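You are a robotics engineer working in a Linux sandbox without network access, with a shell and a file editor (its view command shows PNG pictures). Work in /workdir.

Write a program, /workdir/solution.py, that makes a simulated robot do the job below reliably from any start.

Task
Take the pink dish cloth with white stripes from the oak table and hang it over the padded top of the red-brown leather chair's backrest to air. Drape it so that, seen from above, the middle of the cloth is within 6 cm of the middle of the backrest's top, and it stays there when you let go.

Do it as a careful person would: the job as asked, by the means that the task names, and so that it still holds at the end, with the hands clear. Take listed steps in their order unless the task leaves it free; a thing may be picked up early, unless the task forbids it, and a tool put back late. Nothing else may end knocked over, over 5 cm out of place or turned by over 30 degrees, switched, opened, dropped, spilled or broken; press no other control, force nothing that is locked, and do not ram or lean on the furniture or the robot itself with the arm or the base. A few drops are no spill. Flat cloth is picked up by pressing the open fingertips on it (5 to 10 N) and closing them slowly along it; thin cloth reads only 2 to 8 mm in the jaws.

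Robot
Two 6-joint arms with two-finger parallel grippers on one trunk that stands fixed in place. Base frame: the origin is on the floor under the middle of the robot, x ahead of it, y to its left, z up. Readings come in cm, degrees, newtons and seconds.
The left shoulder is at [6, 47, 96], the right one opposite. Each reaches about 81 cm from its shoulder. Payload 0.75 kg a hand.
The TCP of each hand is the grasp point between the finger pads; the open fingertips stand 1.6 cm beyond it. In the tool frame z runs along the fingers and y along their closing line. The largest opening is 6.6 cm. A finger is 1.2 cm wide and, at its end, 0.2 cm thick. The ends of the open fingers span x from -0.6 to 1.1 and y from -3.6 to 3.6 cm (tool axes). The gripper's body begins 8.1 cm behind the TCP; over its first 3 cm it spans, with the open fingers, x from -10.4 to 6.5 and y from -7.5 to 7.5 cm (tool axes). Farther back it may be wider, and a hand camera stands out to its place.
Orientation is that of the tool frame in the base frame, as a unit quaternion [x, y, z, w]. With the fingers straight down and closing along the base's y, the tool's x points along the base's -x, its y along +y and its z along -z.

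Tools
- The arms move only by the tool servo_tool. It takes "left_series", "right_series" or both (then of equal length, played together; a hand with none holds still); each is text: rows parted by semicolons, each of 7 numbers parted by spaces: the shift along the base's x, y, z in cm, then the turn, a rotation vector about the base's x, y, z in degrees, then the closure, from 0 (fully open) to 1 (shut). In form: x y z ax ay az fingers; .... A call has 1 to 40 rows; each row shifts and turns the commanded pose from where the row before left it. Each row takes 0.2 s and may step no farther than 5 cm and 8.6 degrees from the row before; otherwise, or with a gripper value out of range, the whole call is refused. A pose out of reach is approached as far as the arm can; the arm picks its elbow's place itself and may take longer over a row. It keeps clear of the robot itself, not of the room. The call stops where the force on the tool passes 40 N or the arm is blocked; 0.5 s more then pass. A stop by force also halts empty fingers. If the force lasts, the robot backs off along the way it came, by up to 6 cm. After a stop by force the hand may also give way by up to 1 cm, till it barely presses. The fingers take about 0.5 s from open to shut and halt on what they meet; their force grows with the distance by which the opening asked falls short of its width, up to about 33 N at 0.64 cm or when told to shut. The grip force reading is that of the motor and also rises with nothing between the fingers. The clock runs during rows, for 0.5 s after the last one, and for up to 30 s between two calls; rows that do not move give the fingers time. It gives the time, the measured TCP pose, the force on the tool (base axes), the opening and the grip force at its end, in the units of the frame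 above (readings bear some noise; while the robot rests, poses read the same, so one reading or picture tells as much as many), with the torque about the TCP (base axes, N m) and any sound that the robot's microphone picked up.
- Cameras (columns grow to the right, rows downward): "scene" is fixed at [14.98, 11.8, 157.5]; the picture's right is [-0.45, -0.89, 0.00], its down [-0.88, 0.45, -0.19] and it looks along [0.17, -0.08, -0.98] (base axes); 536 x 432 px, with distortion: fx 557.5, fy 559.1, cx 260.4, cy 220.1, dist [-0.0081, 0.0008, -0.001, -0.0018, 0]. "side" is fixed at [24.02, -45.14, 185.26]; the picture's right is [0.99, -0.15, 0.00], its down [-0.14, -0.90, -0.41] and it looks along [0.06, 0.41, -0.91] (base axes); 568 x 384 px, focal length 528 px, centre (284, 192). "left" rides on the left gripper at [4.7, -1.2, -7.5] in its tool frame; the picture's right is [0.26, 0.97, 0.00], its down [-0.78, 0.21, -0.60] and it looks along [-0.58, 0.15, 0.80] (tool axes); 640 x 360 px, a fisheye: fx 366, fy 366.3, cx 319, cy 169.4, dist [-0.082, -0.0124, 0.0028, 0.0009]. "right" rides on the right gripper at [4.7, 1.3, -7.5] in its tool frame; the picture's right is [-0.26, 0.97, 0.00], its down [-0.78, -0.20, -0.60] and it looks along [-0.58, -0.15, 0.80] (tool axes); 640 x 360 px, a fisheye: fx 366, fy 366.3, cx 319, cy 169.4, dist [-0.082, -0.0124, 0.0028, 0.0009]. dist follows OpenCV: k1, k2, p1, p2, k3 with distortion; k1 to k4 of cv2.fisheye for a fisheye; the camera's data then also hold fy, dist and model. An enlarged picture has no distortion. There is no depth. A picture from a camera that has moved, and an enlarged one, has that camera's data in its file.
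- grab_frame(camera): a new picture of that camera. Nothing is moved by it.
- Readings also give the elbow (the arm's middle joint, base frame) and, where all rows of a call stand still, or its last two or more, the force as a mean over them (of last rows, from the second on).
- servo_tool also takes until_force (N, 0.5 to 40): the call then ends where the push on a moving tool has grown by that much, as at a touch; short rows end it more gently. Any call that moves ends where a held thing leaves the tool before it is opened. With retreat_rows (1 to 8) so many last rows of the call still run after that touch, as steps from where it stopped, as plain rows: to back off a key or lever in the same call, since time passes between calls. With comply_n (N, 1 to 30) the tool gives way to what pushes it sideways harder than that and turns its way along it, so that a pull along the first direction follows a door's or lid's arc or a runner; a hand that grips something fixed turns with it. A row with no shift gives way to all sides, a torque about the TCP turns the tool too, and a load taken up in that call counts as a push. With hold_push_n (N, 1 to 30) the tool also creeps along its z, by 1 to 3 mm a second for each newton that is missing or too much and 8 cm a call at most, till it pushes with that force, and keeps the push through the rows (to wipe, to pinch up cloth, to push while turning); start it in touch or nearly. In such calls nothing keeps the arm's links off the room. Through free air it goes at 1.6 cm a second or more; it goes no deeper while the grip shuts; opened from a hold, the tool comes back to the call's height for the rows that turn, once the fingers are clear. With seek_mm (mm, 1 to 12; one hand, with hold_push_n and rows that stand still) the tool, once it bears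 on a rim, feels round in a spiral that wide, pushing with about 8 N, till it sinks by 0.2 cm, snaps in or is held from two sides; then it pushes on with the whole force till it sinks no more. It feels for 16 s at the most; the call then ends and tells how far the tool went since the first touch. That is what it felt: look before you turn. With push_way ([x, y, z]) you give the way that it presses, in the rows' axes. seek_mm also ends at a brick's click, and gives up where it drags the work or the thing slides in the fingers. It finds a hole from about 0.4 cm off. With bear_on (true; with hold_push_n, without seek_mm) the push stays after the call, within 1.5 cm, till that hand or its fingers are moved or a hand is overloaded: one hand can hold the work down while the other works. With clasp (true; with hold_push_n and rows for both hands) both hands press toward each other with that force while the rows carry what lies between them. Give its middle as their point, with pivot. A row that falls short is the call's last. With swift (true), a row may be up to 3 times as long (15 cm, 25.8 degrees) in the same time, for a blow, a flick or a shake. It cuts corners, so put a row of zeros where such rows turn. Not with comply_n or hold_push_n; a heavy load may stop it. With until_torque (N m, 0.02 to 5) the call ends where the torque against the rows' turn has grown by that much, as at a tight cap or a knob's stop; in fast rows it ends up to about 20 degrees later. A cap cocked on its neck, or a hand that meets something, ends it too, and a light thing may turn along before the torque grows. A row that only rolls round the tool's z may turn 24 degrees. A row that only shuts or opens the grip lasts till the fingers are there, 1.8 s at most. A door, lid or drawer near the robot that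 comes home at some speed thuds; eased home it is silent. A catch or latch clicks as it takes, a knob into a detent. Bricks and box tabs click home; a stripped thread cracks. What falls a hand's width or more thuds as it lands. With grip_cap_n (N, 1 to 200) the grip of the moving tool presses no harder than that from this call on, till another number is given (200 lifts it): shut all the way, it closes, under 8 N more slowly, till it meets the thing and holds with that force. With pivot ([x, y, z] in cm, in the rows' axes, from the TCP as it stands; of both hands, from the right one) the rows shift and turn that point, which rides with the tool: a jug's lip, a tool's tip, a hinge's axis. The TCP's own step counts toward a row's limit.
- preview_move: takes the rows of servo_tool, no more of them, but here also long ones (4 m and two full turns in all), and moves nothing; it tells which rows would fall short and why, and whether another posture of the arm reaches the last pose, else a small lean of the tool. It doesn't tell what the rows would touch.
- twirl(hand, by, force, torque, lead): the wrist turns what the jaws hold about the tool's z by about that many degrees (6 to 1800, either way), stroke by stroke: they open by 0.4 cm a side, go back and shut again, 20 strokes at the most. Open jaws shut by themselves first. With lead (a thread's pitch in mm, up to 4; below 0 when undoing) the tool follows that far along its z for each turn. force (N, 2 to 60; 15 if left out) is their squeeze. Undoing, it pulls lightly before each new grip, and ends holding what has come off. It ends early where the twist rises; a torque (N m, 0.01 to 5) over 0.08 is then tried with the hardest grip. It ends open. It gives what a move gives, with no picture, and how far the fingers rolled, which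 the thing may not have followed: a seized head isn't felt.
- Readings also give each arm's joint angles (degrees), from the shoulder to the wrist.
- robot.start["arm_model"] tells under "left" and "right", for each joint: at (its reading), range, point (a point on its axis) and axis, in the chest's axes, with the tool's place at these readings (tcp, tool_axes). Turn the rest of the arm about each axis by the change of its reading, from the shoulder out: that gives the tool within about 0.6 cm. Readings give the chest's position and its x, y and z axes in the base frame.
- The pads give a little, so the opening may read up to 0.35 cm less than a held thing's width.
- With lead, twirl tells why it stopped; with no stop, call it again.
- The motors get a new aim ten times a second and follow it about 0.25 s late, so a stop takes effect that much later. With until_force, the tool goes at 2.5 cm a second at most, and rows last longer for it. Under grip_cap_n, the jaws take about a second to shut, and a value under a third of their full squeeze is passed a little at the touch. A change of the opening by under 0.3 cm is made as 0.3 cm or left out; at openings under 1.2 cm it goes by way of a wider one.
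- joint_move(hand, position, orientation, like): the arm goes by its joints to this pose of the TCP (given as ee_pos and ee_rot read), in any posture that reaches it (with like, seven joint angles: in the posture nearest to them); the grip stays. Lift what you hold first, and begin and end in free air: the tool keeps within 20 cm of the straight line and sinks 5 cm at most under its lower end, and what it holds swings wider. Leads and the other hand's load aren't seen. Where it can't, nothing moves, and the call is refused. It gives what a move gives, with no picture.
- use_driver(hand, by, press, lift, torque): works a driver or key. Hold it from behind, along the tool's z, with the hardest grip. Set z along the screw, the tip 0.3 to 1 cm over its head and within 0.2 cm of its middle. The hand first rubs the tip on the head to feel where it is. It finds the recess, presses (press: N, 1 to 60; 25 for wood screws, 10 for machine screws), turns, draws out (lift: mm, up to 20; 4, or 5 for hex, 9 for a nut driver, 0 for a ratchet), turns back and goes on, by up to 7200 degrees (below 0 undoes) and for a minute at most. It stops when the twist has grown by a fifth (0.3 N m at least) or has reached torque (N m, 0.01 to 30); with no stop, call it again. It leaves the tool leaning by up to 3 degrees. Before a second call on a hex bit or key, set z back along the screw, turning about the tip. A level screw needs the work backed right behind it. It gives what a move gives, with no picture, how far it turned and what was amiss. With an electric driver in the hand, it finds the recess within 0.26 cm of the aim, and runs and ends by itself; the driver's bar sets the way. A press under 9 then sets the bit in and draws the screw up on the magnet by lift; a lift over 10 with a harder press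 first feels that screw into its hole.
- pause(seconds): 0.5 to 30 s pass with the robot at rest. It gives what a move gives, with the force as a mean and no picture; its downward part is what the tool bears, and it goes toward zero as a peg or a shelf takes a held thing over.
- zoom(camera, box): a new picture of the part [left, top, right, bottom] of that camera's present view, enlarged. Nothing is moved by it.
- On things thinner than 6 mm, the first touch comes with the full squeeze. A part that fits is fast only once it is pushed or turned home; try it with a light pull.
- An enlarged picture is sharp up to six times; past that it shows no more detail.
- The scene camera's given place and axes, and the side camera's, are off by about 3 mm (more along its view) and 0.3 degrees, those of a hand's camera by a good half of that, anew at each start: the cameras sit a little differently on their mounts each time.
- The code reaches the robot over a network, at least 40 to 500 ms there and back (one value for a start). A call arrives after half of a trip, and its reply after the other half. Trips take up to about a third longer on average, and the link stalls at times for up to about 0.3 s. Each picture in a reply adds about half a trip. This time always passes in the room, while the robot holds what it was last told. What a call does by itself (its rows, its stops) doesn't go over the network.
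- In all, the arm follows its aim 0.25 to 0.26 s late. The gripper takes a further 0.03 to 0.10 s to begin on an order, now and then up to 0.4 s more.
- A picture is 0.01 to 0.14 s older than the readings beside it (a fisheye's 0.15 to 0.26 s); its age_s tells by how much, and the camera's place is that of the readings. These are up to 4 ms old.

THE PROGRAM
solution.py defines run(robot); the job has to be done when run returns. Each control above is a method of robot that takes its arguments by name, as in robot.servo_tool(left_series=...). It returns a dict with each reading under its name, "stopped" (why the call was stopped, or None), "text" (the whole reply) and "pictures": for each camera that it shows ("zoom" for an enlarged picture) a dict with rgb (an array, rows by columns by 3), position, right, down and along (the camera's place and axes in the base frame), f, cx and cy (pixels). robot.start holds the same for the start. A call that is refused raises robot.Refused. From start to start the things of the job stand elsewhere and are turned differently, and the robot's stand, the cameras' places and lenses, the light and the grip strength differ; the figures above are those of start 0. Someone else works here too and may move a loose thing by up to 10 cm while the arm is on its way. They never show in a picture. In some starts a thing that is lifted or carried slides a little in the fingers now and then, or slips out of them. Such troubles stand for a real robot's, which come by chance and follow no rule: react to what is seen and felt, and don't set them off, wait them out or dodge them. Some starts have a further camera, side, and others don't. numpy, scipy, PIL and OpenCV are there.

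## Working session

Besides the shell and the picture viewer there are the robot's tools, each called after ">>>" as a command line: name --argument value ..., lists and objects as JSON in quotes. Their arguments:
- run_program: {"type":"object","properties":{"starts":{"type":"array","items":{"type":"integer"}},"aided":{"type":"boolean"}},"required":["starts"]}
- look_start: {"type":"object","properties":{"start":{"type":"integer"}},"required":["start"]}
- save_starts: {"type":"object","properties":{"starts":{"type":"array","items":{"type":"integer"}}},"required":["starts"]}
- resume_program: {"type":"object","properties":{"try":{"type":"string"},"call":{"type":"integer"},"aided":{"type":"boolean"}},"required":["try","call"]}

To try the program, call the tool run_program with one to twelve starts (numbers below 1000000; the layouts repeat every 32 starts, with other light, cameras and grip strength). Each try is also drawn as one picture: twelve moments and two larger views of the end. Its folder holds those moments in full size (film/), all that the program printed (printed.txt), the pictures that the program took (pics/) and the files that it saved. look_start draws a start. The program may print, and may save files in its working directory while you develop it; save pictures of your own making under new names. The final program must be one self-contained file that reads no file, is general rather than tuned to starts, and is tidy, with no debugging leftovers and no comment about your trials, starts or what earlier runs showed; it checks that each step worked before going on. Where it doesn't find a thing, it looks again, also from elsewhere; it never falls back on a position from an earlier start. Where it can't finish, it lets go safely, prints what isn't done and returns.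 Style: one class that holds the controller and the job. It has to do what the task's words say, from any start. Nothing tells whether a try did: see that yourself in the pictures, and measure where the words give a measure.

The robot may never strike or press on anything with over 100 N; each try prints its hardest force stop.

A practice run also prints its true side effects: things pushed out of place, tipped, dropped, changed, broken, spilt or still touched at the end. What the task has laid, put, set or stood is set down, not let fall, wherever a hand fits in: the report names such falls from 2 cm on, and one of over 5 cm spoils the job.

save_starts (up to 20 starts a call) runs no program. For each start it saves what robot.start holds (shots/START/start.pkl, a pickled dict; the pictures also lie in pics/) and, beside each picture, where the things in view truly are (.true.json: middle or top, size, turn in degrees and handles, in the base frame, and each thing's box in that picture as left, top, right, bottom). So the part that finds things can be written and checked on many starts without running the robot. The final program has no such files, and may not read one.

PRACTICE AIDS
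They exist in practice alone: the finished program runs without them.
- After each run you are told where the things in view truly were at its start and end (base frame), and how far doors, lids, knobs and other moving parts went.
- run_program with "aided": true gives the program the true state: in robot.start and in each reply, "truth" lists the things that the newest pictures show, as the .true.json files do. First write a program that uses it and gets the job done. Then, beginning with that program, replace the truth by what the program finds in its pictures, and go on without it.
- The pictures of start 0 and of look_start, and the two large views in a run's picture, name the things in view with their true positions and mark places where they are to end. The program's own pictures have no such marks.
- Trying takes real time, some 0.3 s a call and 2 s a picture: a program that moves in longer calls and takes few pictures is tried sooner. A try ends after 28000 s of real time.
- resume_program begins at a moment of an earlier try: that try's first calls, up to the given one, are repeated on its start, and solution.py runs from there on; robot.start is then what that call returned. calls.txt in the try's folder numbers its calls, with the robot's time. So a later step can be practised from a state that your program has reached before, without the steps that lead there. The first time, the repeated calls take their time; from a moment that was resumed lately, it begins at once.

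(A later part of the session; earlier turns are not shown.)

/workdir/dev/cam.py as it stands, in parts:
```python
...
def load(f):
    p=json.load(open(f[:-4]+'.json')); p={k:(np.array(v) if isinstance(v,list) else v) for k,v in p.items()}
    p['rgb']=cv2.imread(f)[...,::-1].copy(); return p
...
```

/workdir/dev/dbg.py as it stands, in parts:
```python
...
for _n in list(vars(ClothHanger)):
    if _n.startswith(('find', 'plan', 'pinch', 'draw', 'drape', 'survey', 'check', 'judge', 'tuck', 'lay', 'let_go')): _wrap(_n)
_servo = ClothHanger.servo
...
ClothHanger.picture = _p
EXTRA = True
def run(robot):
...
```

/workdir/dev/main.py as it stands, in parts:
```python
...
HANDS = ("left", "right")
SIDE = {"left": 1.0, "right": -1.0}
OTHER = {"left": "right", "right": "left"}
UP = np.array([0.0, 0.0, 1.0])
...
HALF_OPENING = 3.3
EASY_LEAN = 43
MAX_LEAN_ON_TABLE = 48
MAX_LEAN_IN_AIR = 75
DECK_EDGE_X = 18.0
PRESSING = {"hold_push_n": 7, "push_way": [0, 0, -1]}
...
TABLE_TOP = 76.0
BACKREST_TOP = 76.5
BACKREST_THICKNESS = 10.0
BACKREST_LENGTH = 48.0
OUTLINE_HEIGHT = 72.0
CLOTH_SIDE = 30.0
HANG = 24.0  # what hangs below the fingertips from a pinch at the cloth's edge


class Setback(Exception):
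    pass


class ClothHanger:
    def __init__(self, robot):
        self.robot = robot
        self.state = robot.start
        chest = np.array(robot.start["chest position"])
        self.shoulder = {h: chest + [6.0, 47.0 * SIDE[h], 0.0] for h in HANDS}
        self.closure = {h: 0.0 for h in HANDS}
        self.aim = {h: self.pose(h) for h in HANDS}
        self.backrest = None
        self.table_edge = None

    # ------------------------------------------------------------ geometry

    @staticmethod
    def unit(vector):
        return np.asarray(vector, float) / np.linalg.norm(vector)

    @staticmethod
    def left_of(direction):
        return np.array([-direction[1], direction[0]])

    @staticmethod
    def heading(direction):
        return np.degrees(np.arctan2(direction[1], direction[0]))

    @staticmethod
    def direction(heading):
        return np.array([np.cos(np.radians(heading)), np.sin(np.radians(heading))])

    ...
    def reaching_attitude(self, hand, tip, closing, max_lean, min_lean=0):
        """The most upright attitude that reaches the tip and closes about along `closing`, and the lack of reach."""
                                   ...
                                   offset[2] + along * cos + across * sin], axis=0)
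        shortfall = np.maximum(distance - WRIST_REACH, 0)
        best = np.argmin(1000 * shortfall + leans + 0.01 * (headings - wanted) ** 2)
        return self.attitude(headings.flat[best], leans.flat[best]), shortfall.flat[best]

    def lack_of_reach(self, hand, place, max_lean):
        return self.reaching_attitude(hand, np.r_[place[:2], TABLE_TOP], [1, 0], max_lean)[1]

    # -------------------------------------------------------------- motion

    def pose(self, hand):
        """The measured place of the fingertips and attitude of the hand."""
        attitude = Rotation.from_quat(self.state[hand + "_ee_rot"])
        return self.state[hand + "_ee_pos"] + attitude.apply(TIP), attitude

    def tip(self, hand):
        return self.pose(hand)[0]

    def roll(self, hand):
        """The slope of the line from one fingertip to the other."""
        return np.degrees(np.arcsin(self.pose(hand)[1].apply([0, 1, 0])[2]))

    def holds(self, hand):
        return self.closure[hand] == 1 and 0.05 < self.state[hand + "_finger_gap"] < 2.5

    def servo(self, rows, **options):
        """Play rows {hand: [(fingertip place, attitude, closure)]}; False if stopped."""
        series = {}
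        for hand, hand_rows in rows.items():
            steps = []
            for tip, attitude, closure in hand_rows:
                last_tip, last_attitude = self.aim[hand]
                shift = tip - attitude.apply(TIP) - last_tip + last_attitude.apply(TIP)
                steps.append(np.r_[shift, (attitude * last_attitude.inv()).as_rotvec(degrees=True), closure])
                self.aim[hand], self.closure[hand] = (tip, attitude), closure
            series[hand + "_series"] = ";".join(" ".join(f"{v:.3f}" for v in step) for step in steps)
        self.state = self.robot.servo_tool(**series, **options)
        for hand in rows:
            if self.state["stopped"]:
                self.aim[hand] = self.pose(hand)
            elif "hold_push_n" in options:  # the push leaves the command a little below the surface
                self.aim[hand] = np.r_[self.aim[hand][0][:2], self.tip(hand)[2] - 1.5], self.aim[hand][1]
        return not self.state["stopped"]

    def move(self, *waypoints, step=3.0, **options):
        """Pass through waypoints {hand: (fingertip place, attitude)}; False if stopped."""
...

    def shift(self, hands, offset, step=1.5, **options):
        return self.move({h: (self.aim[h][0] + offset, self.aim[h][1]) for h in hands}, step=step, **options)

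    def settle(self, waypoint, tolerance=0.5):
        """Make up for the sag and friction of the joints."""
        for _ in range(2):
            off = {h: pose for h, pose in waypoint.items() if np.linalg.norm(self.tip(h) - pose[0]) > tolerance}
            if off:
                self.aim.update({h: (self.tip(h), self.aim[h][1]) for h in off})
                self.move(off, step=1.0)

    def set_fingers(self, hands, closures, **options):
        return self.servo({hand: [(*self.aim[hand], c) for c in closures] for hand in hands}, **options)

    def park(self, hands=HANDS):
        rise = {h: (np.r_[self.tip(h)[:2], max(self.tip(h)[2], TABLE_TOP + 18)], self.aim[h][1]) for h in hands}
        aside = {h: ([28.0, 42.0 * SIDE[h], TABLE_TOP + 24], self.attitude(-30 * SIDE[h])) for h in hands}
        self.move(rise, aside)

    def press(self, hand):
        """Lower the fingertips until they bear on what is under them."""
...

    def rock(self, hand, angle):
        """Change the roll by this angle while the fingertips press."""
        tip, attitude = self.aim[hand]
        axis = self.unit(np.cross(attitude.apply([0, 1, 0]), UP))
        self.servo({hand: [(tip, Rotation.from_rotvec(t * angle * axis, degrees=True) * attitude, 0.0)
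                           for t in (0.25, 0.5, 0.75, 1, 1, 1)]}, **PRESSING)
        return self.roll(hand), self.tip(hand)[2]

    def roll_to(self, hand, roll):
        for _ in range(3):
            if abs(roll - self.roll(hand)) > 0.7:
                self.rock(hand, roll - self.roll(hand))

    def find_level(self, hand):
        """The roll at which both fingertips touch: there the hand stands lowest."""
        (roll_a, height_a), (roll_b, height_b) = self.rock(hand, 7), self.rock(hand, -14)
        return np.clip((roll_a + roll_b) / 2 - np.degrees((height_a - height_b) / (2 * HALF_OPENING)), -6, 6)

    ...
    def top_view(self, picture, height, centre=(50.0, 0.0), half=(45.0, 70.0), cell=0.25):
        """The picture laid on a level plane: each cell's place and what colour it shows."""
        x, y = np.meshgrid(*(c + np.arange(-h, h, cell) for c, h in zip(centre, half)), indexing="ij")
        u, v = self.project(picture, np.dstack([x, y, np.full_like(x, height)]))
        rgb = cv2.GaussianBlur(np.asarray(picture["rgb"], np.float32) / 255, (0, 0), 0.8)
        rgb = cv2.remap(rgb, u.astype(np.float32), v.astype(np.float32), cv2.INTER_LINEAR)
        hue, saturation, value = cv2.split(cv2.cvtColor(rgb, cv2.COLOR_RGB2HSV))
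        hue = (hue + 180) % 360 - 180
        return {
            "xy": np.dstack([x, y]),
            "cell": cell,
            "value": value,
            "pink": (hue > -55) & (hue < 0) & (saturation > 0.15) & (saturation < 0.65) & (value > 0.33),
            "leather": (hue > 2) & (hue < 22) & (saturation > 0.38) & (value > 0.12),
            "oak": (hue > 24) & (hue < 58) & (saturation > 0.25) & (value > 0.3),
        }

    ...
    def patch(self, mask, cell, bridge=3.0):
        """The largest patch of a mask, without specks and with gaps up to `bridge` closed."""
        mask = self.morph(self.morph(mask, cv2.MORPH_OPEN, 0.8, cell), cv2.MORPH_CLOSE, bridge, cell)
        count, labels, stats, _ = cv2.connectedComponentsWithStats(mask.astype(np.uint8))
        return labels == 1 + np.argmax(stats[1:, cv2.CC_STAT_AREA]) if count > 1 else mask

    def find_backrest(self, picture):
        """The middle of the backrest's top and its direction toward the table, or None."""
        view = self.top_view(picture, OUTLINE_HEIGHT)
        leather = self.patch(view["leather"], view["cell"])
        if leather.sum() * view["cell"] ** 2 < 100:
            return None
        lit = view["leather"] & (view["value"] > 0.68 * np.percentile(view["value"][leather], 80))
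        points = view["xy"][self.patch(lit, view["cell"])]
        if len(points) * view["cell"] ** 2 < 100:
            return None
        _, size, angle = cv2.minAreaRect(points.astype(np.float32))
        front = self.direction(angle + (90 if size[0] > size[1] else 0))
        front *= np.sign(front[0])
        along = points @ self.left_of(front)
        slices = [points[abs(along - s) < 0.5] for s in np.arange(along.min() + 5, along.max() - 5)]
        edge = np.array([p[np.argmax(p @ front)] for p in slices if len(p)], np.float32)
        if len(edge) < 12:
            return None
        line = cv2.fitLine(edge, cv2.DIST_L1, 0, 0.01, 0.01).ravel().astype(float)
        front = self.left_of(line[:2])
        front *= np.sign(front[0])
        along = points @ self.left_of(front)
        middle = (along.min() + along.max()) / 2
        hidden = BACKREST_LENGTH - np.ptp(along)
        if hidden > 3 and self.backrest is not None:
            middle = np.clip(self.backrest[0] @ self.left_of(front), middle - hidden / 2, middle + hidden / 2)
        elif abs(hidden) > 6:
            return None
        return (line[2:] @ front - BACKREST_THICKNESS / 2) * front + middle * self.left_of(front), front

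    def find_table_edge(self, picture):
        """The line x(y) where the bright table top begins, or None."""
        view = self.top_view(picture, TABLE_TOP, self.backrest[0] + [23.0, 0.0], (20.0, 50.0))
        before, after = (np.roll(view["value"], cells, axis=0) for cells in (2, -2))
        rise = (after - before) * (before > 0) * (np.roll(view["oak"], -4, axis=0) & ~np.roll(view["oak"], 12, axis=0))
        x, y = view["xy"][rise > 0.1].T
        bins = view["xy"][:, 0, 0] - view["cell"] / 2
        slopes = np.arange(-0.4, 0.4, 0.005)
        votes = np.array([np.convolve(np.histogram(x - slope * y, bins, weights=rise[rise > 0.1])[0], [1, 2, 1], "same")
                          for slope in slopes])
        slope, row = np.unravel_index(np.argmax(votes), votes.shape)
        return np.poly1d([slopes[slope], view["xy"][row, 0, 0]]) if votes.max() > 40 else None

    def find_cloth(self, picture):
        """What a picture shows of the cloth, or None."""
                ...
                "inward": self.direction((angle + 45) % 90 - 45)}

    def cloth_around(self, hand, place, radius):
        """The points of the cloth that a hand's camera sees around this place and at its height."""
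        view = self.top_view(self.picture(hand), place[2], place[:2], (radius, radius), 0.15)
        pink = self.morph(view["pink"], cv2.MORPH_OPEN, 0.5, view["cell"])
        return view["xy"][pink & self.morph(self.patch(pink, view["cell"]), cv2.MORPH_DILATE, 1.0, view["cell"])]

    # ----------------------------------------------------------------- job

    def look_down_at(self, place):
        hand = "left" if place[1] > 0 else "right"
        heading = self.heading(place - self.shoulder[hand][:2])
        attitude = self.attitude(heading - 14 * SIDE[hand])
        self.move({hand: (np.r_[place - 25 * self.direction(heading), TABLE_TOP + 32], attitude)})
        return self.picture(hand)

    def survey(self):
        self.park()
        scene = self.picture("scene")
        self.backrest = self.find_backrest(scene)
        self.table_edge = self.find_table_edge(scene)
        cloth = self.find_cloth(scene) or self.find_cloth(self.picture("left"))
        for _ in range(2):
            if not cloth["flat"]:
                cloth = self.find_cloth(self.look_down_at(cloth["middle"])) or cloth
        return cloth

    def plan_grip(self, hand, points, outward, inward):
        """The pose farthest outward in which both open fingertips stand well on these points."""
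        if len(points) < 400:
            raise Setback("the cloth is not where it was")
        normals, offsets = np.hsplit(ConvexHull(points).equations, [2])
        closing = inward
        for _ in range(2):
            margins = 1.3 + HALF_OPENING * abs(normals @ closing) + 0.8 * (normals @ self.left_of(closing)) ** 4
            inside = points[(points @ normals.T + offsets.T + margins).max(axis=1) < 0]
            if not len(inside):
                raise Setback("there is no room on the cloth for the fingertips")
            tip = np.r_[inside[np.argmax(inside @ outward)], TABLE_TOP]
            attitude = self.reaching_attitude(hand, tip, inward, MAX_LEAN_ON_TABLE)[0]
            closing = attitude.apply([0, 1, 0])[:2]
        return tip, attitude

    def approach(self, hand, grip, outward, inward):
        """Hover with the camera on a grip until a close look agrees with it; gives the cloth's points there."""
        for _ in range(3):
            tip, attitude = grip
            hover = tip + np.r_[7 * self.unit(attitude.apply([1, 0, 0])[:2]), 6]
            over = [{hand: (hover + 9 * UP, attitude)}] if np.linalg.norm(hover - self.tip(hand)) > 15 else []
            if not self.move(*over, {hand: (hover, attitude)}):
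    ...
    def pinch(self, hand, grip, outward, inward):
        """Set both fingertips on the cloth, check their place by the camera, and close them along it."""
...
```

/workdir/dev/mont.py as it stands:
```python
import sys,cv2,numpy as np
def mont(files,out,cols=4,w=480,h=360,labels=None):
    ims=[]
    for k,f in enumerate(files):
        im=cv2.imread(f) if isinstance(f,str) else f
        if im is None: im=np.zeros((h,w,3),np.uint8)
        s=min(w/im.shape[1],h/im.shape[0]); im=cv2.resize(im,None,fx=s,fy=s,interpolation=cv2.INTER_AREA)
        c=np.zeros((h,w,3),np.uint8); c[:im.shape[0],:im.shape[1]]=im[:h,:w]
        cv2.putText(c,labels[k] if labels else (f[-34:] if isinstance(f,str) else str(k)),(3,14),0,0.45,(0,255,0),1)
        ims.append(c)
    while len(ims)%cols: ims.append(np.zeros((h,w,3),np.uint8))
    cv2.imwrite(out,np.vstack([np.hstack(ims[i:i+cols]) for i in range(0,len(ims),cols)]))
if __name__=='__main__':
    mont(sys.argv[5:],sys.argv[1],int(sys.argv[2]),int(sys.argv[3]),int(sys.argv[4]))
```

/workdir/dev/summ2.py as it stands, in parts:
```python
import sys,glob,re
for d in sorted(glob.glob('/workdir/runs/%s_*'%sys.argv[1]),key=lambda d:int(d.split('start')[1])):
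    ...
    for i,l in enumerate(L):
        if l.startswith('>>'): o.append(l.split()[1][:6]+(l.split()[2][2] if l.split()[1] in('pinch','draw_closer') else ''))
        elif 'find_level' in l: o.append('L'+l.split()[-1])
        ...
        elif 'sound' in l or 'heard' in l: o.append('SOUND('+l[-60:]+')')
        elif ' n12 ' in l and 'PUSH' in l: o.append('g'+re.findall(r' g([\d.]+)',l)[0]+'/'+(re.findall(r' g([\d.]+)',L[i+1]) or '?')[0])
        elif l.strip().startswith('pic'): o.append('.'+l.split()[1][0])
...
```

>>> resume_program --try "014_start9" --call 30 --aided true

```text
start 9: the program ran to its end; ended at 52 s after 4 calls; force stops 0; side effects: dish cloth is still touched; picture: runs/017_start9/film.png
truly, at the start (base frame, cm): dish cloth middle [56.9, 26.9, 76.1], its own corners [[72.8, 42.4, 76.1], [42.5, 42.7, 76.1], [41.7, 12.3, 76.1], [71.9, 12.1, 76.1]], 100% lying open; leather chair middle [41.7, 0.0, 38.2], turned 90.0 degrees; paper sheet middle [44.3, -9.1, 76.0], its own corners [[36.0, -24.3, 76.0], [54.0, -23.5, 76.0], [52.7, 6.1, 76.0], [34.7, 5.4, 76.0]], 100% lying open; glue pack middle [56.4, -24.0, 81.7], turned -65.0 degrees; plastic tub middle [57.9, -29.0, 79.8], turned -90.0 degrees; masking tape roll middle [58.7, -30.8, 79.4], turned -90.0 degrees; small speaker middle [72.0, -35.8, 81.5], turned -90.0 degrees; cleaner bottle middle [81.1, -15.1, 84.0], turned -80.0 degrees; silver tinsel bag middle [79.4, -26.4, 81.7]
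truly, at the end (base frame, cm): dish cloth middle [52.8, 24.9, 76.1], its own corners [[71.0, 37.6, 76.1], [41.2, 42.8, 76.1], [35.6, 13.0, 76.1], [65.0, 7.8, 76.1]], 100% lying open; leather chair middle [41.7, 0.0, 38.2], turned 90.0 degrees; paper sheet middle [44.3, -9.1, 76.0], its own corners [[36.0, -24.3, 76.0], [54.0, -23.5, 76.0], [52.7, 6.1, 76.0], [34.7, 5.4, 76.0]], 100% lying open; front wheels middle [78.5, 15.8, 77.7], turned to -0.0 degrees (shut 0.0, open 360.0); toy truck middle [77.9, 20.3, 80.4], turned -82.0 degrees; yellow toy truck tipper bed middle [77.6, 22.2, 80.6], turned to -0.0 degrees (shut 0.0, open 55.0); rear wheels middle [77.3, 24.3, 77.7], turned to -0.0 degrees (shut 0.0, open 360.0); glue pack middle [56.4, -24.0, 81.7], turned -65.0 degrees; plastic tub middle [57.9, -29.0, 79.8], turned -90.0 degrees
truly, parts that move: yellow toy truck tipper bed turns from 0 (shut) to 55 (open) degrees: -0 at the start, -0 to -0 on the way, -0 at the end; rear wheels turns from 0 (shut) to 360 (open) degrees: -0 at the start, -0 to -0 on the way, -0 at the end; front wheels turns from 0 (shut) to 360 (open) degrees: -0 at the start, -0 to -0 on the way, -0 at the end
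X [45.4 45.9 82.6] [42.7 14.5 75.4] [[71.0, 37.6, 76.1], [41.2, 42.8, 76.1], [35.6, 13.0, 76.1], [65.0, 7.8, 76.1]]
```

```bash
cd /workdir; F=""; for x in 015_start13:right 016_start7:left 017_start9:right; do d=runs/${x%:*}; F="$F $(ls $d/pics/*${x#*:}.png | tail -1) $(ls $d/pics/*.png | tail -1)"; done; python3 dev/mont.py dev/m.png 4 440 250 $F; grep -B6 -A5 " n12 .*g0.00" runs/014_start7/log.txt | cut -c1-135
```

```text
     t57 n6 l aim[47.7 38.9 75. ] tip[47.9 39.1 76.5] [-91.0, -1.0, 6.0] r6.3 z76.46 F[13. -0. 14.] g6.59 PUSH 
     t59 n6 l aim[47.7 38.9 75. ] tip[47.6 38.9 76.5] [-91.0, -1.0, -7.0] r-7.4 z76.55 F[-17.   1.  14.] g6.55 PUSH 
   find_level = 0.19
     t61 n6 l aim[47.7 38.9 74.7] tip[47.8 38.9 76.2] [-91.0, -1.0, 0.0] r0.0 z76.19 F[ 9. -2. 11.] g6.55 PUSH 
     pic left [54.7, 26.3, 76.1] [[72.1, 39.8, 76.1], [42.3, 43.3, 76.1], [39.5, 13.1, 76.1], [67.2, 9.7, 76.1]]
   plan_grip = [[47.17, 38.8, 76.0], [-91.0, 0.0, 0.0]]
     t65 n12 l aim[47.7 38.9 74.6] tip[47.9 39.  76.1] [-91.0, -1.0, 0.0] r0.3 z76.10 F[-1. -0. 11.] g0.00 PUSH 
     t66 n2 l aim[47.7 38.9 74.6] tip[47.9 39.  76.1] [-91.0, -1.0, 0.0] r0.3 z76.10 F[-1.  1. 12.] g0.00  
     t69 n9 l aim[47.7 38.9 74.6] tip[47.8 38.9 76.1] [-91.0, -1.0, 0.0] r0.3 z76.15 F[ 2. -1. 12.] g6.47 PUSH 
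     t70 n6 l aim[47.7 38.9 74.6] tip[47.9 39.  76.1] [-91.0, -1.0, 2.0] r2.0 z76.13 F[14. -2. 14.] g6.55 PUSH 
     t80 n12 l aim[47.7 38.9 74.6] tip[47.9 39.  76.1] [-91.0, -1.0, 2.0] r2.2 z76.13 F[-1. -0. 13.] g0.62 PUSH 
     t81 n2 l aim[47.7 38.9 74.6] tip[47.9 39.  76.1] [-91.0, -1.0, 2.0] r2.2 z76.13 F[-2. -0. 13.] g0.62  
```

View /workdir/dev/m.png

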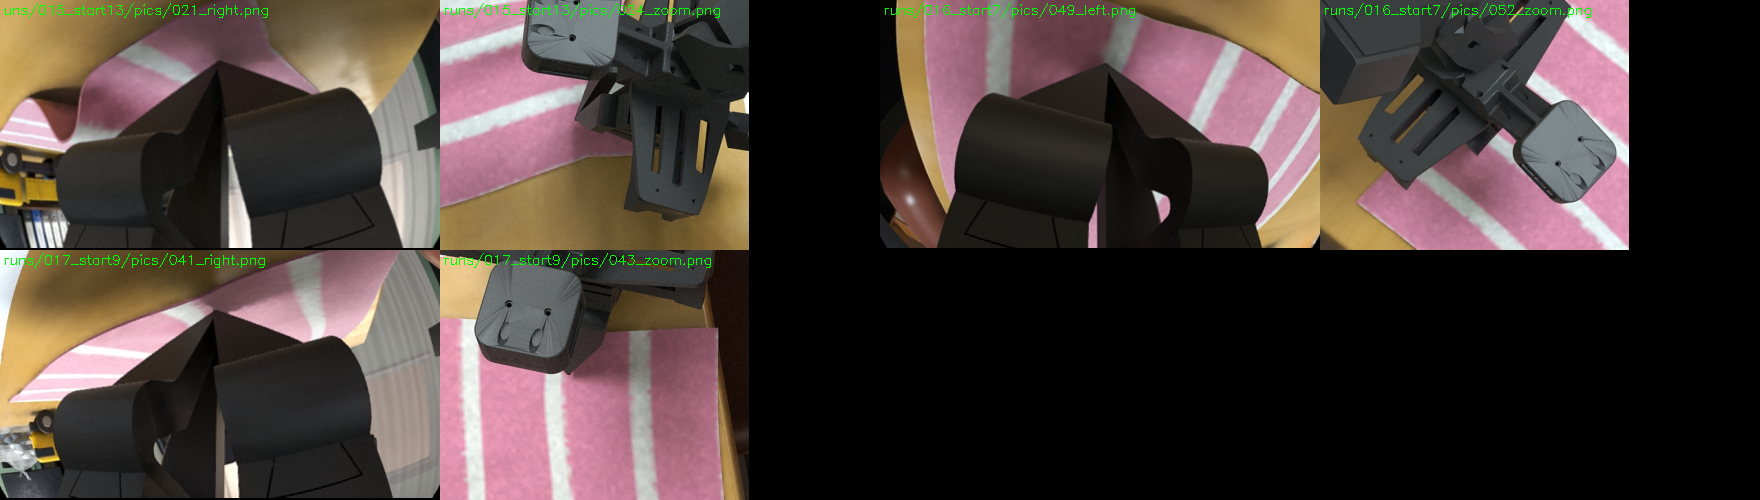

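```bash
cd /workdir/dev && cp main.py main_v2.py && python3 - <<'EOF'
s=open('main.py').read()
s=s.replace('''HANG = 24.0  # what hangs below the fingertips from a pinch at the cloth's edge
''','''# Held by one hand or by two: how far the cloth hangs, and how far its centre of mass is from the fingertips.
HANG = {1: 36.0, 2: 24.0}
BALANCE = {1: 15.5, 2: 9.0}
''')
s=s.replace('''        self.table_edge = None
''','''        self.table_edge = None
        self.origin = None
''')
s=s.replace('''        hue = (hue + 180) % 360 - 180
        return {''','''        hue = (hue + 180) % 360 - 180
        magenta = rgb @ [0.5, -1.0, 0.5] > 0.085 * value
        return {''')
s=s.replace('(hue > -55) & (hue < 0) & (saturation > 0.15) & (saturation < 0.65) & (value > 0.33)','magenta & (hue > -75) & (hue < 0) & (saturation < 0.65) & (value > 0.28)')
a=s.index('    def rock(self'); b=s.index('    def roll_to')
s=s[:a]+'''    def rock(self, hand, angle, closures=(0.0,) * 6):
        """Change the roll by this angle while the fingertips press."""
        tip, attitude = self.aim[hand]
        turn = np.radians(angle) * self.unit(np.cross(attitude.apply([0, 1, 0]), UP))
        shares = np.minimum(1.5 * np.arange(1, len(closures) + 1) / len(closures), 1)
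        self.servo({hand: [(tip, Rotation.from_rotvec(share * turn) * attitude, closure)
                           for share, closure in zip(shares, closures)]}, **PRESSING)
        return self.roll(hand), self.tip(hand)[2]

'''+s[b:]
s=s.replace('''    def servo(self, rows''','''    def holding(self):
        return [hand for hand in HANDS if self.holds(hand)]

    def servo(self, rows''')
s=s.replace('''    def find_backrest(self, picture):
        """The middle of the backrest's top and its direction toward the table, or None."""
        view = self.top_view(picture, OUTLINE_HEIGHT)
        leather = self.patch(view["leather"], view["cell"])
        if leather.sum() * view["cell"] ** 2 < 100:
            return None
        lit = view["leather"] & (view["value"] > 0.68 * np.percentile(view["value"][leather], 80))
''','''    def find_backrest(self, picture):
        """The middle of the backrest's top and its direction toward the table, or None."""
        view = self.top_view(picture, OUTLINE_HEIGHT)
        leather = self.patch(view["leather"], view["cell"])
        if leather.sum() * view["cell"] ** 2 < 40:
            return None
        lit = view["leather"] & (view["value"] > 0.68 * np.percentile(view["value"][leather], 80))
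        if self.backrest is not None and not self.holding():
            lit |= view["pink"] & self.over_backrest(view["xy"], 0.5)
''')
s=s.replace('''    # -------------------------------------------------------------- motion
''','''    def over_backrest(self, points, margin=0.0):
        middle, front = self.backrest
        return ((abs((points - middle) @ front) < BACKREST_THICKNESS / 2 + margin)
                & (abs((points - middle) @ self.left_of(front)) < BACKREST_LENGTH / 2 + margin))

    def over_table(self, points, margin=0.0):
        return points[..., 0] > self.table_edge(points[..., 1]) - margin

    # -------------------------------------------------------------- motion
''')
s=s.replace('''        return np.poly1d([slopes[slope], view["xy"][row, 0, 0]]) if votes.max() > 40 else None''','''        return (slopes[slope], view["xy"][row, 0, 0]) if votes.max() > 40 else None''')
s=s.replace('"""The line x(y) where the bright table top begins, or None."""','"""Slope and offset of the line x(y) where the bright table top begins, or None."""')
s=s.replace("self.table_edge(points[..., 1]) - margin","np.polyval(self.table_edge, points[..., 1]) - margin")
a=s.index('    # ----------------------------------------------------------------- job')
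s=s[:a]+'''    def look_down_at(self, place):
        hand = self.hand_for(place)
        heading = self.heading(place - self.shoulder[hand][:2])
        attitude = self.attitude(heading - 14 * SIDE[hand])
        self.move({hand: (np.r_[place - 25 * self.direction(heading), TABLE_TOP + 32], attitude)})
        picture = self.picture(hand)
        self.park([hand])
        return picture

    def search(self, name, find, scene, places):
        """Look for a thing in the scene picture, then by the side camera, then by the hands at these places."""
        found = find(scene)
        if not found and "side" in self.robot.start["pictures"]:
            found = find(self.picture("side"))
        for place in places:
            found = found or find(self.look_down_at(np.array(place)))
        if not found:
            raise Setback(f"the {name} is nowhere to be seen")
        return found

    def survey(self):
        """With the hands out of the way, find the backrest, the table's edge and the cloth."""
        self.park()
        scene = self.picture("scene")
        self.backrest = self.search("backrest", self.find_backrest, scene, [(32, 5), (32, -5)])
        self.table_edge = self.table_edge or self.search("table", self.find_table_edge, scene, [(45, 10), (45, -10)])
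        cloth = self.search("cloth", self.find_cloth, scene, [(60, 35), (55, 5), (60, -30)])
        for _ in range(2):
            if not cloth["flat"] and self.over_table(cloth["middle"]):
                cloth = self.find_cloth(self.look_down_at(cloth["middle"])) or cloth
        return cloth

    # ---------------------------------------------------------- picking up

    def plan_grip(self, hand, points, outward, inward):
        """The pose farthest outward in which both open fingertips stand well on these points."""
        if len(points) < 400:
            raise Setback("the cloth is not where it was")
        points = np.r_[points, points - 4 * outward]  # the cloth goes on where glare or a finger hides it
        normals, offsets = np.hsplit(ConvexHull(points).equations, [2])
        closing = inward
        for _ in range(2):
            margins = 1.2 + HALF_OPENING * abs(normals @ closing) + 0.8 * (normals @ self.left_of(closing)) ** 4
            inside = points[(points @ normals.T + offsets.T + margins).max(axis=1) < 0]
            if not len(inside):
                raise Setback("there is no room on the cloth for the fingertips")
            tip = np.r_[inside[np.argmax(inside @ outward)], TABLE_TOP]
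            attitude = self.reaching_attitude(hand, tip, inward, MAX_LEAN_ON_TABLE)[0]
            closing = attitude.apply([0, 1, 0])[:2]
        return tip, attitude

    def approach(self, hand, grip, outward, inward):
        """Hover with the camera on a grip until a close look agrees with it; gives the cloth's points there."""
        for _ in range(3):
            tip, attitude = grip
            hover = tip + np.r_[7 * self.unit(attitude.apply([1, 0, 0])[:2]), 6]
            over = [{hand: (hover + 9 * UP, attitude)}] if np.linalg.norm(hover - self.tip(hand)) > 15 else []
            self.go(*over, {hand: (hover, attitude)})
            points = self.cloth_around(hand, tip, 14.0)
            grip = self.plan_grip(hand, points, outward, inward)
            if np.linalg.norm(grip[0] - tip) < 3.5:
                return points
        raise Setback("the cloth is not where it was")

    def touch(self, hand, tip, attitude):
        if self.lack_of_reach(hand, tip, MAX_LEAN_ON_TABLE) > 0.5:
            raise Setback("the cloth is out of reach")
        if np.linalg.norm(tip - self.tip(hand)) > 15:
            self.go({hand: (tip + attitude.apply([0, 0, -8]) + 10 * UP, attitude)})
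        self.go({hand: (tip + 5 * UP, attitude)}, {hand: (tip + 0.8 * UP, attitude)}, step=1.2)
        self.press(hand)

    def gather(self, hand, roll, sweep):
        """Close the pressing fingertips while the load rocks from one to the other, until they hold a fold."""
        for offset in (0, 2.5, -2.5):
            self.roll_to(hand, roll + offset)
            self.rock(hand, sweep, np.linspace(0.06, 1, 14))
            self.set_fingers([hand], [1.0] * 3)
            if self.holds(hand):
                return
            self.rock(hand, -sweep, [*np.linspace(0.9, 0, 8), 0.0])
        raise Setback("the pinch caught no cloth")

    def pinch_corner(self, hand, grip, outward, inward):
        """Set both fingertips inside a corner, check their place by the camera, and pinch."""
        level, lag = None, np.zeros(3)
        raising_outer = np.sign(grip[1].apply([0, 1, 0])[:2] @ outward)
        for _ in range(4):
            self.touch(hand, grip[0] + lag, grip[1])
            level = self.find_level(hand) if level is None else level
            self.roll_to(hand, level - 1.5 * raising_outer)
            lag[:2] = np.clip(grip[0] + lag - self.tip(hand), -0.6, 0.6)[:2]
            grip = self.plan_grip(hand, self.cloth_around(hand, self.tip(hand), 9.0), outward, inward)
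            if np.linalg.norm((grip[0] - self.tip(hand))[:2] - 0.15 * outward) < 0.9:
                return self.gather(hand, self.roll(hand), 5 * raising_outer)
            self.shift([hand], 6.5 * UP)
        raise Setback("the fingertips do not land on the corner")

    def draw_closer(self, hand, grip):
        """Slide the cloth under this hand's fingertips until the other hand reaches that spot."""
        goal = grip[0].copy()
        while self.lack_of_reach(OTHER[hand], goal[:2] + [0.5, SIDE[hand]], EASY_LEAN) > 0:
            goal -= [0.25 * self.over_table(goal, -5.8), 0.15 * SIDE[hand], 0]
            if np.linalg.norm(goal - grip[0]) > CLOTH_SIDE:
                raise Setback("the cloth is out of reach")
        self.touch(hand, *grip)
        self.shift([hand], (goal - self.tip(hand)) * [1, 1, 0], step=0.5, **PRESSING)
        self.shift([hand], 7 * UP)

    def take_by_corners(self, cloth):
        inward = cloth["inward"]
        outward = {h: SIDE[h] * self.left_of(inward) - inward for h in HANDS}
        near = self.hand_for(cloth["middle"])
        far = OTHER[near]
        grip = first = self.plan_grip(near, cloth["points"], outward[far], inward)
        points = self.approach(near, grip, outward[far], inward)
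        for _ in range(3):
            if self.lack_of_reach(far, self.plan_grip(far, points, outward[far], inward)[0], EASY_LEAN) < 0.4:
                break
            self.draw_closer(near, self.plan_grip(near, points, outward[far], inward))
            grip = np.r_[self.tip(near)[:2], TABLE_TOP], grip[1]
            points = self.approach(near, grip, outward[far], inward)
        self.park([near])
        self.pinch_corner(far, self.plan_grip(far, points, outward[far], inward), outward[far], inward)
        drawn = (grip[0] - first[0])[:2] * [0.5, 1]
        grip = self.plan_grip(near, cloth["points"] + drawn, outward[near], inward)
        points = self.approach(near, grip, outward[near], inward)
        self.pinch_corner(near, self.plan_grip(near, points, outward[near], inward), outward[near], inward)

    def take_in_one_hand(self, cloth):
        """Pinch a crumpled or misplaced cloth near its end, where the table or the backrest bears it."""
        points = cloth["points"]
        borne = points[self.over_table(points, -HALF_OPENING - 1) | self.over_backrest(points, -HALF_OPENING - 0.5)]
        if len(borne) < 100:
            raise Setback("the cloth has fallen out of reach")
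        end = borne[np.argmax(np.linalg.norm(borne - points.mean(axis=0), axis=1) - 0.3 * borne[:, 0])]
        tip = np.r_[borne[np.linalg.norm(borne - end, axis=1) < 6].mean(axis=0), TABLE_TOP]
        hand = self.hand_for(tip)
        self.touch(hand, tip, self.reaching_attitude(hand, tip, self.backrest[1], MAX_LEAN_ON_TABLE)[0])
        self.gather(hand, -1.5, 5)

    # ------------------------------------------------------------- hanging

    def edge_pose(self, hands, middle, height, facing, span):
        """The hands' poses on a level line, leaning apart enough to clear each other."""
        apart = int(np.clip(2.5 * (27 - span), 5, 35)) if span else 0
        tips = {h: np.r_[middle + SIDE[h] * span / 2 * self.left_of(facing), height] for h in hands}
        return {h: (tips[h], self.reaching_attitude(h, tips[h], facing, MAX_LEAN_IN_AIR, apart)[0]) for h in hands}

    def drape(self):
        """Lower the cloth's free end behind the backrest, draw the rest over the top and let it down in front."""
        hands = self.holding()
        tips = np.array([self.tip(hand)[:2] for hand in hands])
        start, facing, span = tips.mean(axis=0), self.backrest[1], 0.0
        if len(hands) == 2:
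            facing, span = self.left_of(self.unit(tips[1] - tips[0])), np.linalg.norm(tips[1] - tips[0]) - 1.2
        hang, half = HANG[len(hands)], BACKREST_THICKNESS / 2
        clear = BACKREST_TOP + hang + 6
        self.go(*(self.edge_pose(hands, start, height, facing, span)
                  for height in np.linspace(self.tip(hands[0])[2] + 5, clear, 5)), step=1.5)

        self.backrest = self.find_backrest(self.picture("scene")) or self.backrest
        middle, front = self.backrest

        def at(ahead, above):
            return self.edge_pose(hands, middle + ahead * front, BACKREST_TOP + above, front, span)

        way = middle + 16 * front - start
        self.go(*(self.edge_pose(hands, start + t * way, clear, self.unit(facing + t * (front - facing)), span)
                  for t in np.linspace(0.2, 1, 5)), step=2.0)
        self.settle(at(16, hang + 4), 1.5)
        behind = -half - min((middle[0] - half - DECK_EDGE_X) / 2, 3.0)
        self.go(at(half, hang + 3), at(behind - 2, hang + 2), at(behind - 1, hang - 2), at(behind, hang - 6),
                at(behind, hang / 2), step=1.0)
        gap = half + 1.9
        self.go(at(0, hang / 3), at(BALANCE[len(hands)], 4.0), at(gap, 4.0), at(gap, 1.5), step=1.0)
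        self.settle(at(gap, 1.0), 0.4)
        self.move(at(gap, -3.2), step=0.6)
        self.set_fingers(hands, [0.8] * 3)
        # Rising away from the backrest keeps the fingers from dragging the cloth back up.
        self.go(at(gap + 0.7, -2.5), at(gap + 1.4, 1.5), at(gap + 2.5, 7), step=0.5)
        self.set_fingers(hands, [0.0] * 2)

    def hangs_well(self, cloth):
        """Whether the cloth lies across the middle of the backrest's top and is still there a while later."""
        middle, front = self.backrest
        across = (cloth["points"] - middle) @ front
        if np.linalg.norm(cloth["points"].mean(axis=0) - middle) > 5.0 or min(-across.min(), across.max()) < 3.0:
            return False
        self.state = self.robot.pause(seconds=3)
        later = self.find_cloth(self.picture("scene"))
        return later is not None and np.linalg.norm(later["middle"] - cloth["middle"]) < 1.5

    def put_down(self, hands):
        """Lay what these hands hold on the table and open them."""
        if max(self.tip(hand)[2] for hand in hands) > TABLE_TOP + LOW:
            middle = np.mean([self.tip(hand) for hand in hands], axis=0)
            self.shift(hands, (TABLE_TOP + HANG[len(hands)] + 6 - middle[2]) * UP)
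            span = np.linalg.norm(self.tip(hands[0]) - self.tip(hands[-1]))
            self.move(*(self.edge_pose(hands, self.origin, TABLE_TOP + above, self.backrest[1], span)
                        for above in np.linspace(HANG[len(hands)] + 6, 2, 5)), step=2.0)
        self.move({h: (np.r_[self.aim[h][0][:2], TABLE_TOP + 0.5], self.aim[h][1]) for h in hands}, step=1.0)
        self.set_fingers(hands, np.linspace(0.9, 0, 8))

    def recover(self, last):
        """After a setback: keep a lifted cloth for the next attempt, else put it down, and clear the empty hands."""
        hands = self.holding()
        if hands and (last or max(self.tip(hand)[2] for hand in hands) <= TABLE_TOP + LOW):
            self.put_down(hands)
        empty = [hand for hand in HANDS if not self.holds(hand)]
        if empty:
            self.shift(empty, 8 * UP)
            self.park(empty)
            self.set_fingers(empty, [0.0] * 2)

    def run(self):
        problem = "the cloth does not hang in the middle of the backrest"
        for attempts_left in reversed(range(ATTEMPTS + 1)):
            try:
                if not self.holding():
                    cloth = self.survey()
                    if self.hangs_well(cloth):
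                        print("The cloth hangs over the middle of the backrest.")
                        return
                    if not attempts_left:
                        break
                    if cloth["flat"] and attempts_left > 2:
                        self.take_by_corners(cloth)
                    else:
                        self.take_in_one_hand(cloth)
                    self.origin = np.mean([self.tip(hand)[:2] for hand in self.holding()], axis=0)
                self.drape()
            except (Setback, self.robot.Refused) as setback:
                problem = str(setback)
                print("Setback:", problem)
                self.recover(last=attempts_left <= 1)
        print("Not done: the cloth is not hung over the backrest;", problem)


def run(robot):
    ClothHanger(robot).run()
'''
s=s.replace('''    def shift(self, hands''','''    def go(self, *waypoints, step=3.0):
        """Like move, but the hands have to arrive with what they hold."""
        held = self.holding()
        arrived = self.move(*waypoints, step=step)
        if self.holding() != held:
            raise Setback("the cloth slipped out of the fingers")
        if not arrived:
            raise Setback("the arm was stopped")

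    def shift(self, hands''')
s=s.replace("self.move(off, step=1.0)","self.go(off, step=1.0)")
s=s.replace('''    @staticmethod
    def attitude(''','''    @staticmethod
    def hand_for(place):
        return "left" if place[1] > 0 else "right"

    @staticmethod
    def attitude(''')
s=s.replace('''

class Setback''','''
LOW = 10.0  # lifted no higher than this, the cloth falls flat again when it is put down
ATTEMPTS = 6


class Setback''')
open('main.py','w').write(s)
d=open('dbg.py').read()
d=d.replace("'tuck', 'lay', 'let_go'","'take_in', 'put_down', 'recover', 'hangs'")
d=d.replace("EXTRA = True","EXTRA = False")
open('dbg.py','w').write(d)
t=open('summ2.py').read()
t=t.replace("' n12 ' in l and 'PUSH' in l","' n14 ' in l and 'PUSH' in l and ' n3 ' in L[i+1]").replace("in('pinch','draw_closer')","in('pinch_corner','draw_closer')")
open('summ2.py','w').write(t)
EOF
cat > t4.py <<'EOF'
import sys,glob,types
from main import *
from cam import load; from mont import mont
np.set_printoptions(precision=1,suppress=True)
ims=[]
for d in sorted(sum((glob.glob('../runs/%s_*'%a) for a in sys.argv[1:]),[])):
    c=ClothHanger.__new__(ClothHanger); c.backrest=None; c.holding=lambda:[]
    fs=sorted(glob.glob(d+'/pics/*scene.png'))
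    p=load(fs[1]); c.backrest=c.find_backrest(p); b=c.backrest; e=c.find_table_edge(p); k=c.find_cloth(p)
    q=load(fs[-1]); b2=c.find_backrest(q); k2=c.find_cloth(q)
    ac=(k2['points']-b[0])@b[1]
    print(d[8:],b[0],'%.1f'%c.heading(b[1]),'edge %.2f %.1f'%(e[0],e[1]-b[0][0]),k['flat'],k['middle'],'|',b2 and (b2[0]-b[0]),b2 and '%.1f'%c.heading(b2[1]),k2['points'].mean(0)-b[0],'%.1f %.1f'%(ac.min(),ac.max()))
EOF
python3 t4.py 011 014
```

```text
011_start19 [26.5 -0.4] 0.0 edge 0.00 9.5 True [56.6 27.4] | [0.1 0. ] -1.1 [ 1.4 -0.7] -5.5 7.8
011_start2 [31.2  4.4] 0.0 edge 0.00 9.5 True [61.2 32. ] | [0. 0.] 0.0 [30.  27.5] 15.3 45.0
011_start3 [31.8  4.9] -0.0 edge 0.00 9.8 True [61.5 31.6] | [ 0.4 -0. ] -0.6 [ 0.5 -1. ] -5.5 7.2
011_start8 [26.4 -5.5] 0.7 edge 0.00 9.5 True [56.1 22.2] | [0.4 0.1] 0.0 [ 0.2 -0.2] -5.5 6.0
014_start1 [27.   0.2] 0.0 edge 0.00 9.3 True [57.  27.2] | [0.4 0. ] 0.7 [0.7 0.2] -5.5 7.2
014_start10 [31.9 -5.5] 0.5 edge 0.00 9.2 True [62.  22.2] | [0. 0.] 0.5 [30.  27.6] 15.3 45.8
014_start11 [26.4 -4.7] -0.5 edge 0.01 9.5 True [56.2 22.1] | [0. 0.] -0.5 [29.1 25.7] 15.1 44.3
014_start13 [27.4 -5.3] 0.5 edge 0.00 9.3 True [57.2 22.3] | [-0.   0.1] 1.9 [0.2 0.7] -5.3 5.9
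014_start2 [31.2  4.4] 0.0 edge 0.00 9.5 True [61.2 32. ] | [0.3 0.1] 0.0 [0.3 0.2] -5.3 6.0
014_start4 [26.3  4.6] 0.0 edge 0.00 9.5 True [56.2 32. ] | [0.4 0.2] 0.7 [ 0.3 -0.9] -5.5 6.5
014_start5 [26.5 -4.5] 0.0 edge -0.00 9.2 True [56.3 22.4] | [0.3 0. ] -0.0 [ 0.1 -0.3] -5.7 6.0
014_start6 [26.5  0.3] 0.0 edge 0.00 9.5 True [56.6 27.1] | [-0.1  0.1] 0.5 [0.3 1. ] -5.2 5.8
014_start7 [26.3 -0.8] 0.0 edge 0.01 9.5 True [56.3 26.4] | [0.4 0.1] 0.6 [0.4 0. ] -5.5 6.7
014_start9 [26.1 -0.6] 0.5 edge -0.01 9.7 True [56.2 23.9] | [-0.3  0.1] 0.0 [ 0.7 -0.1] -5.2 7.0
```

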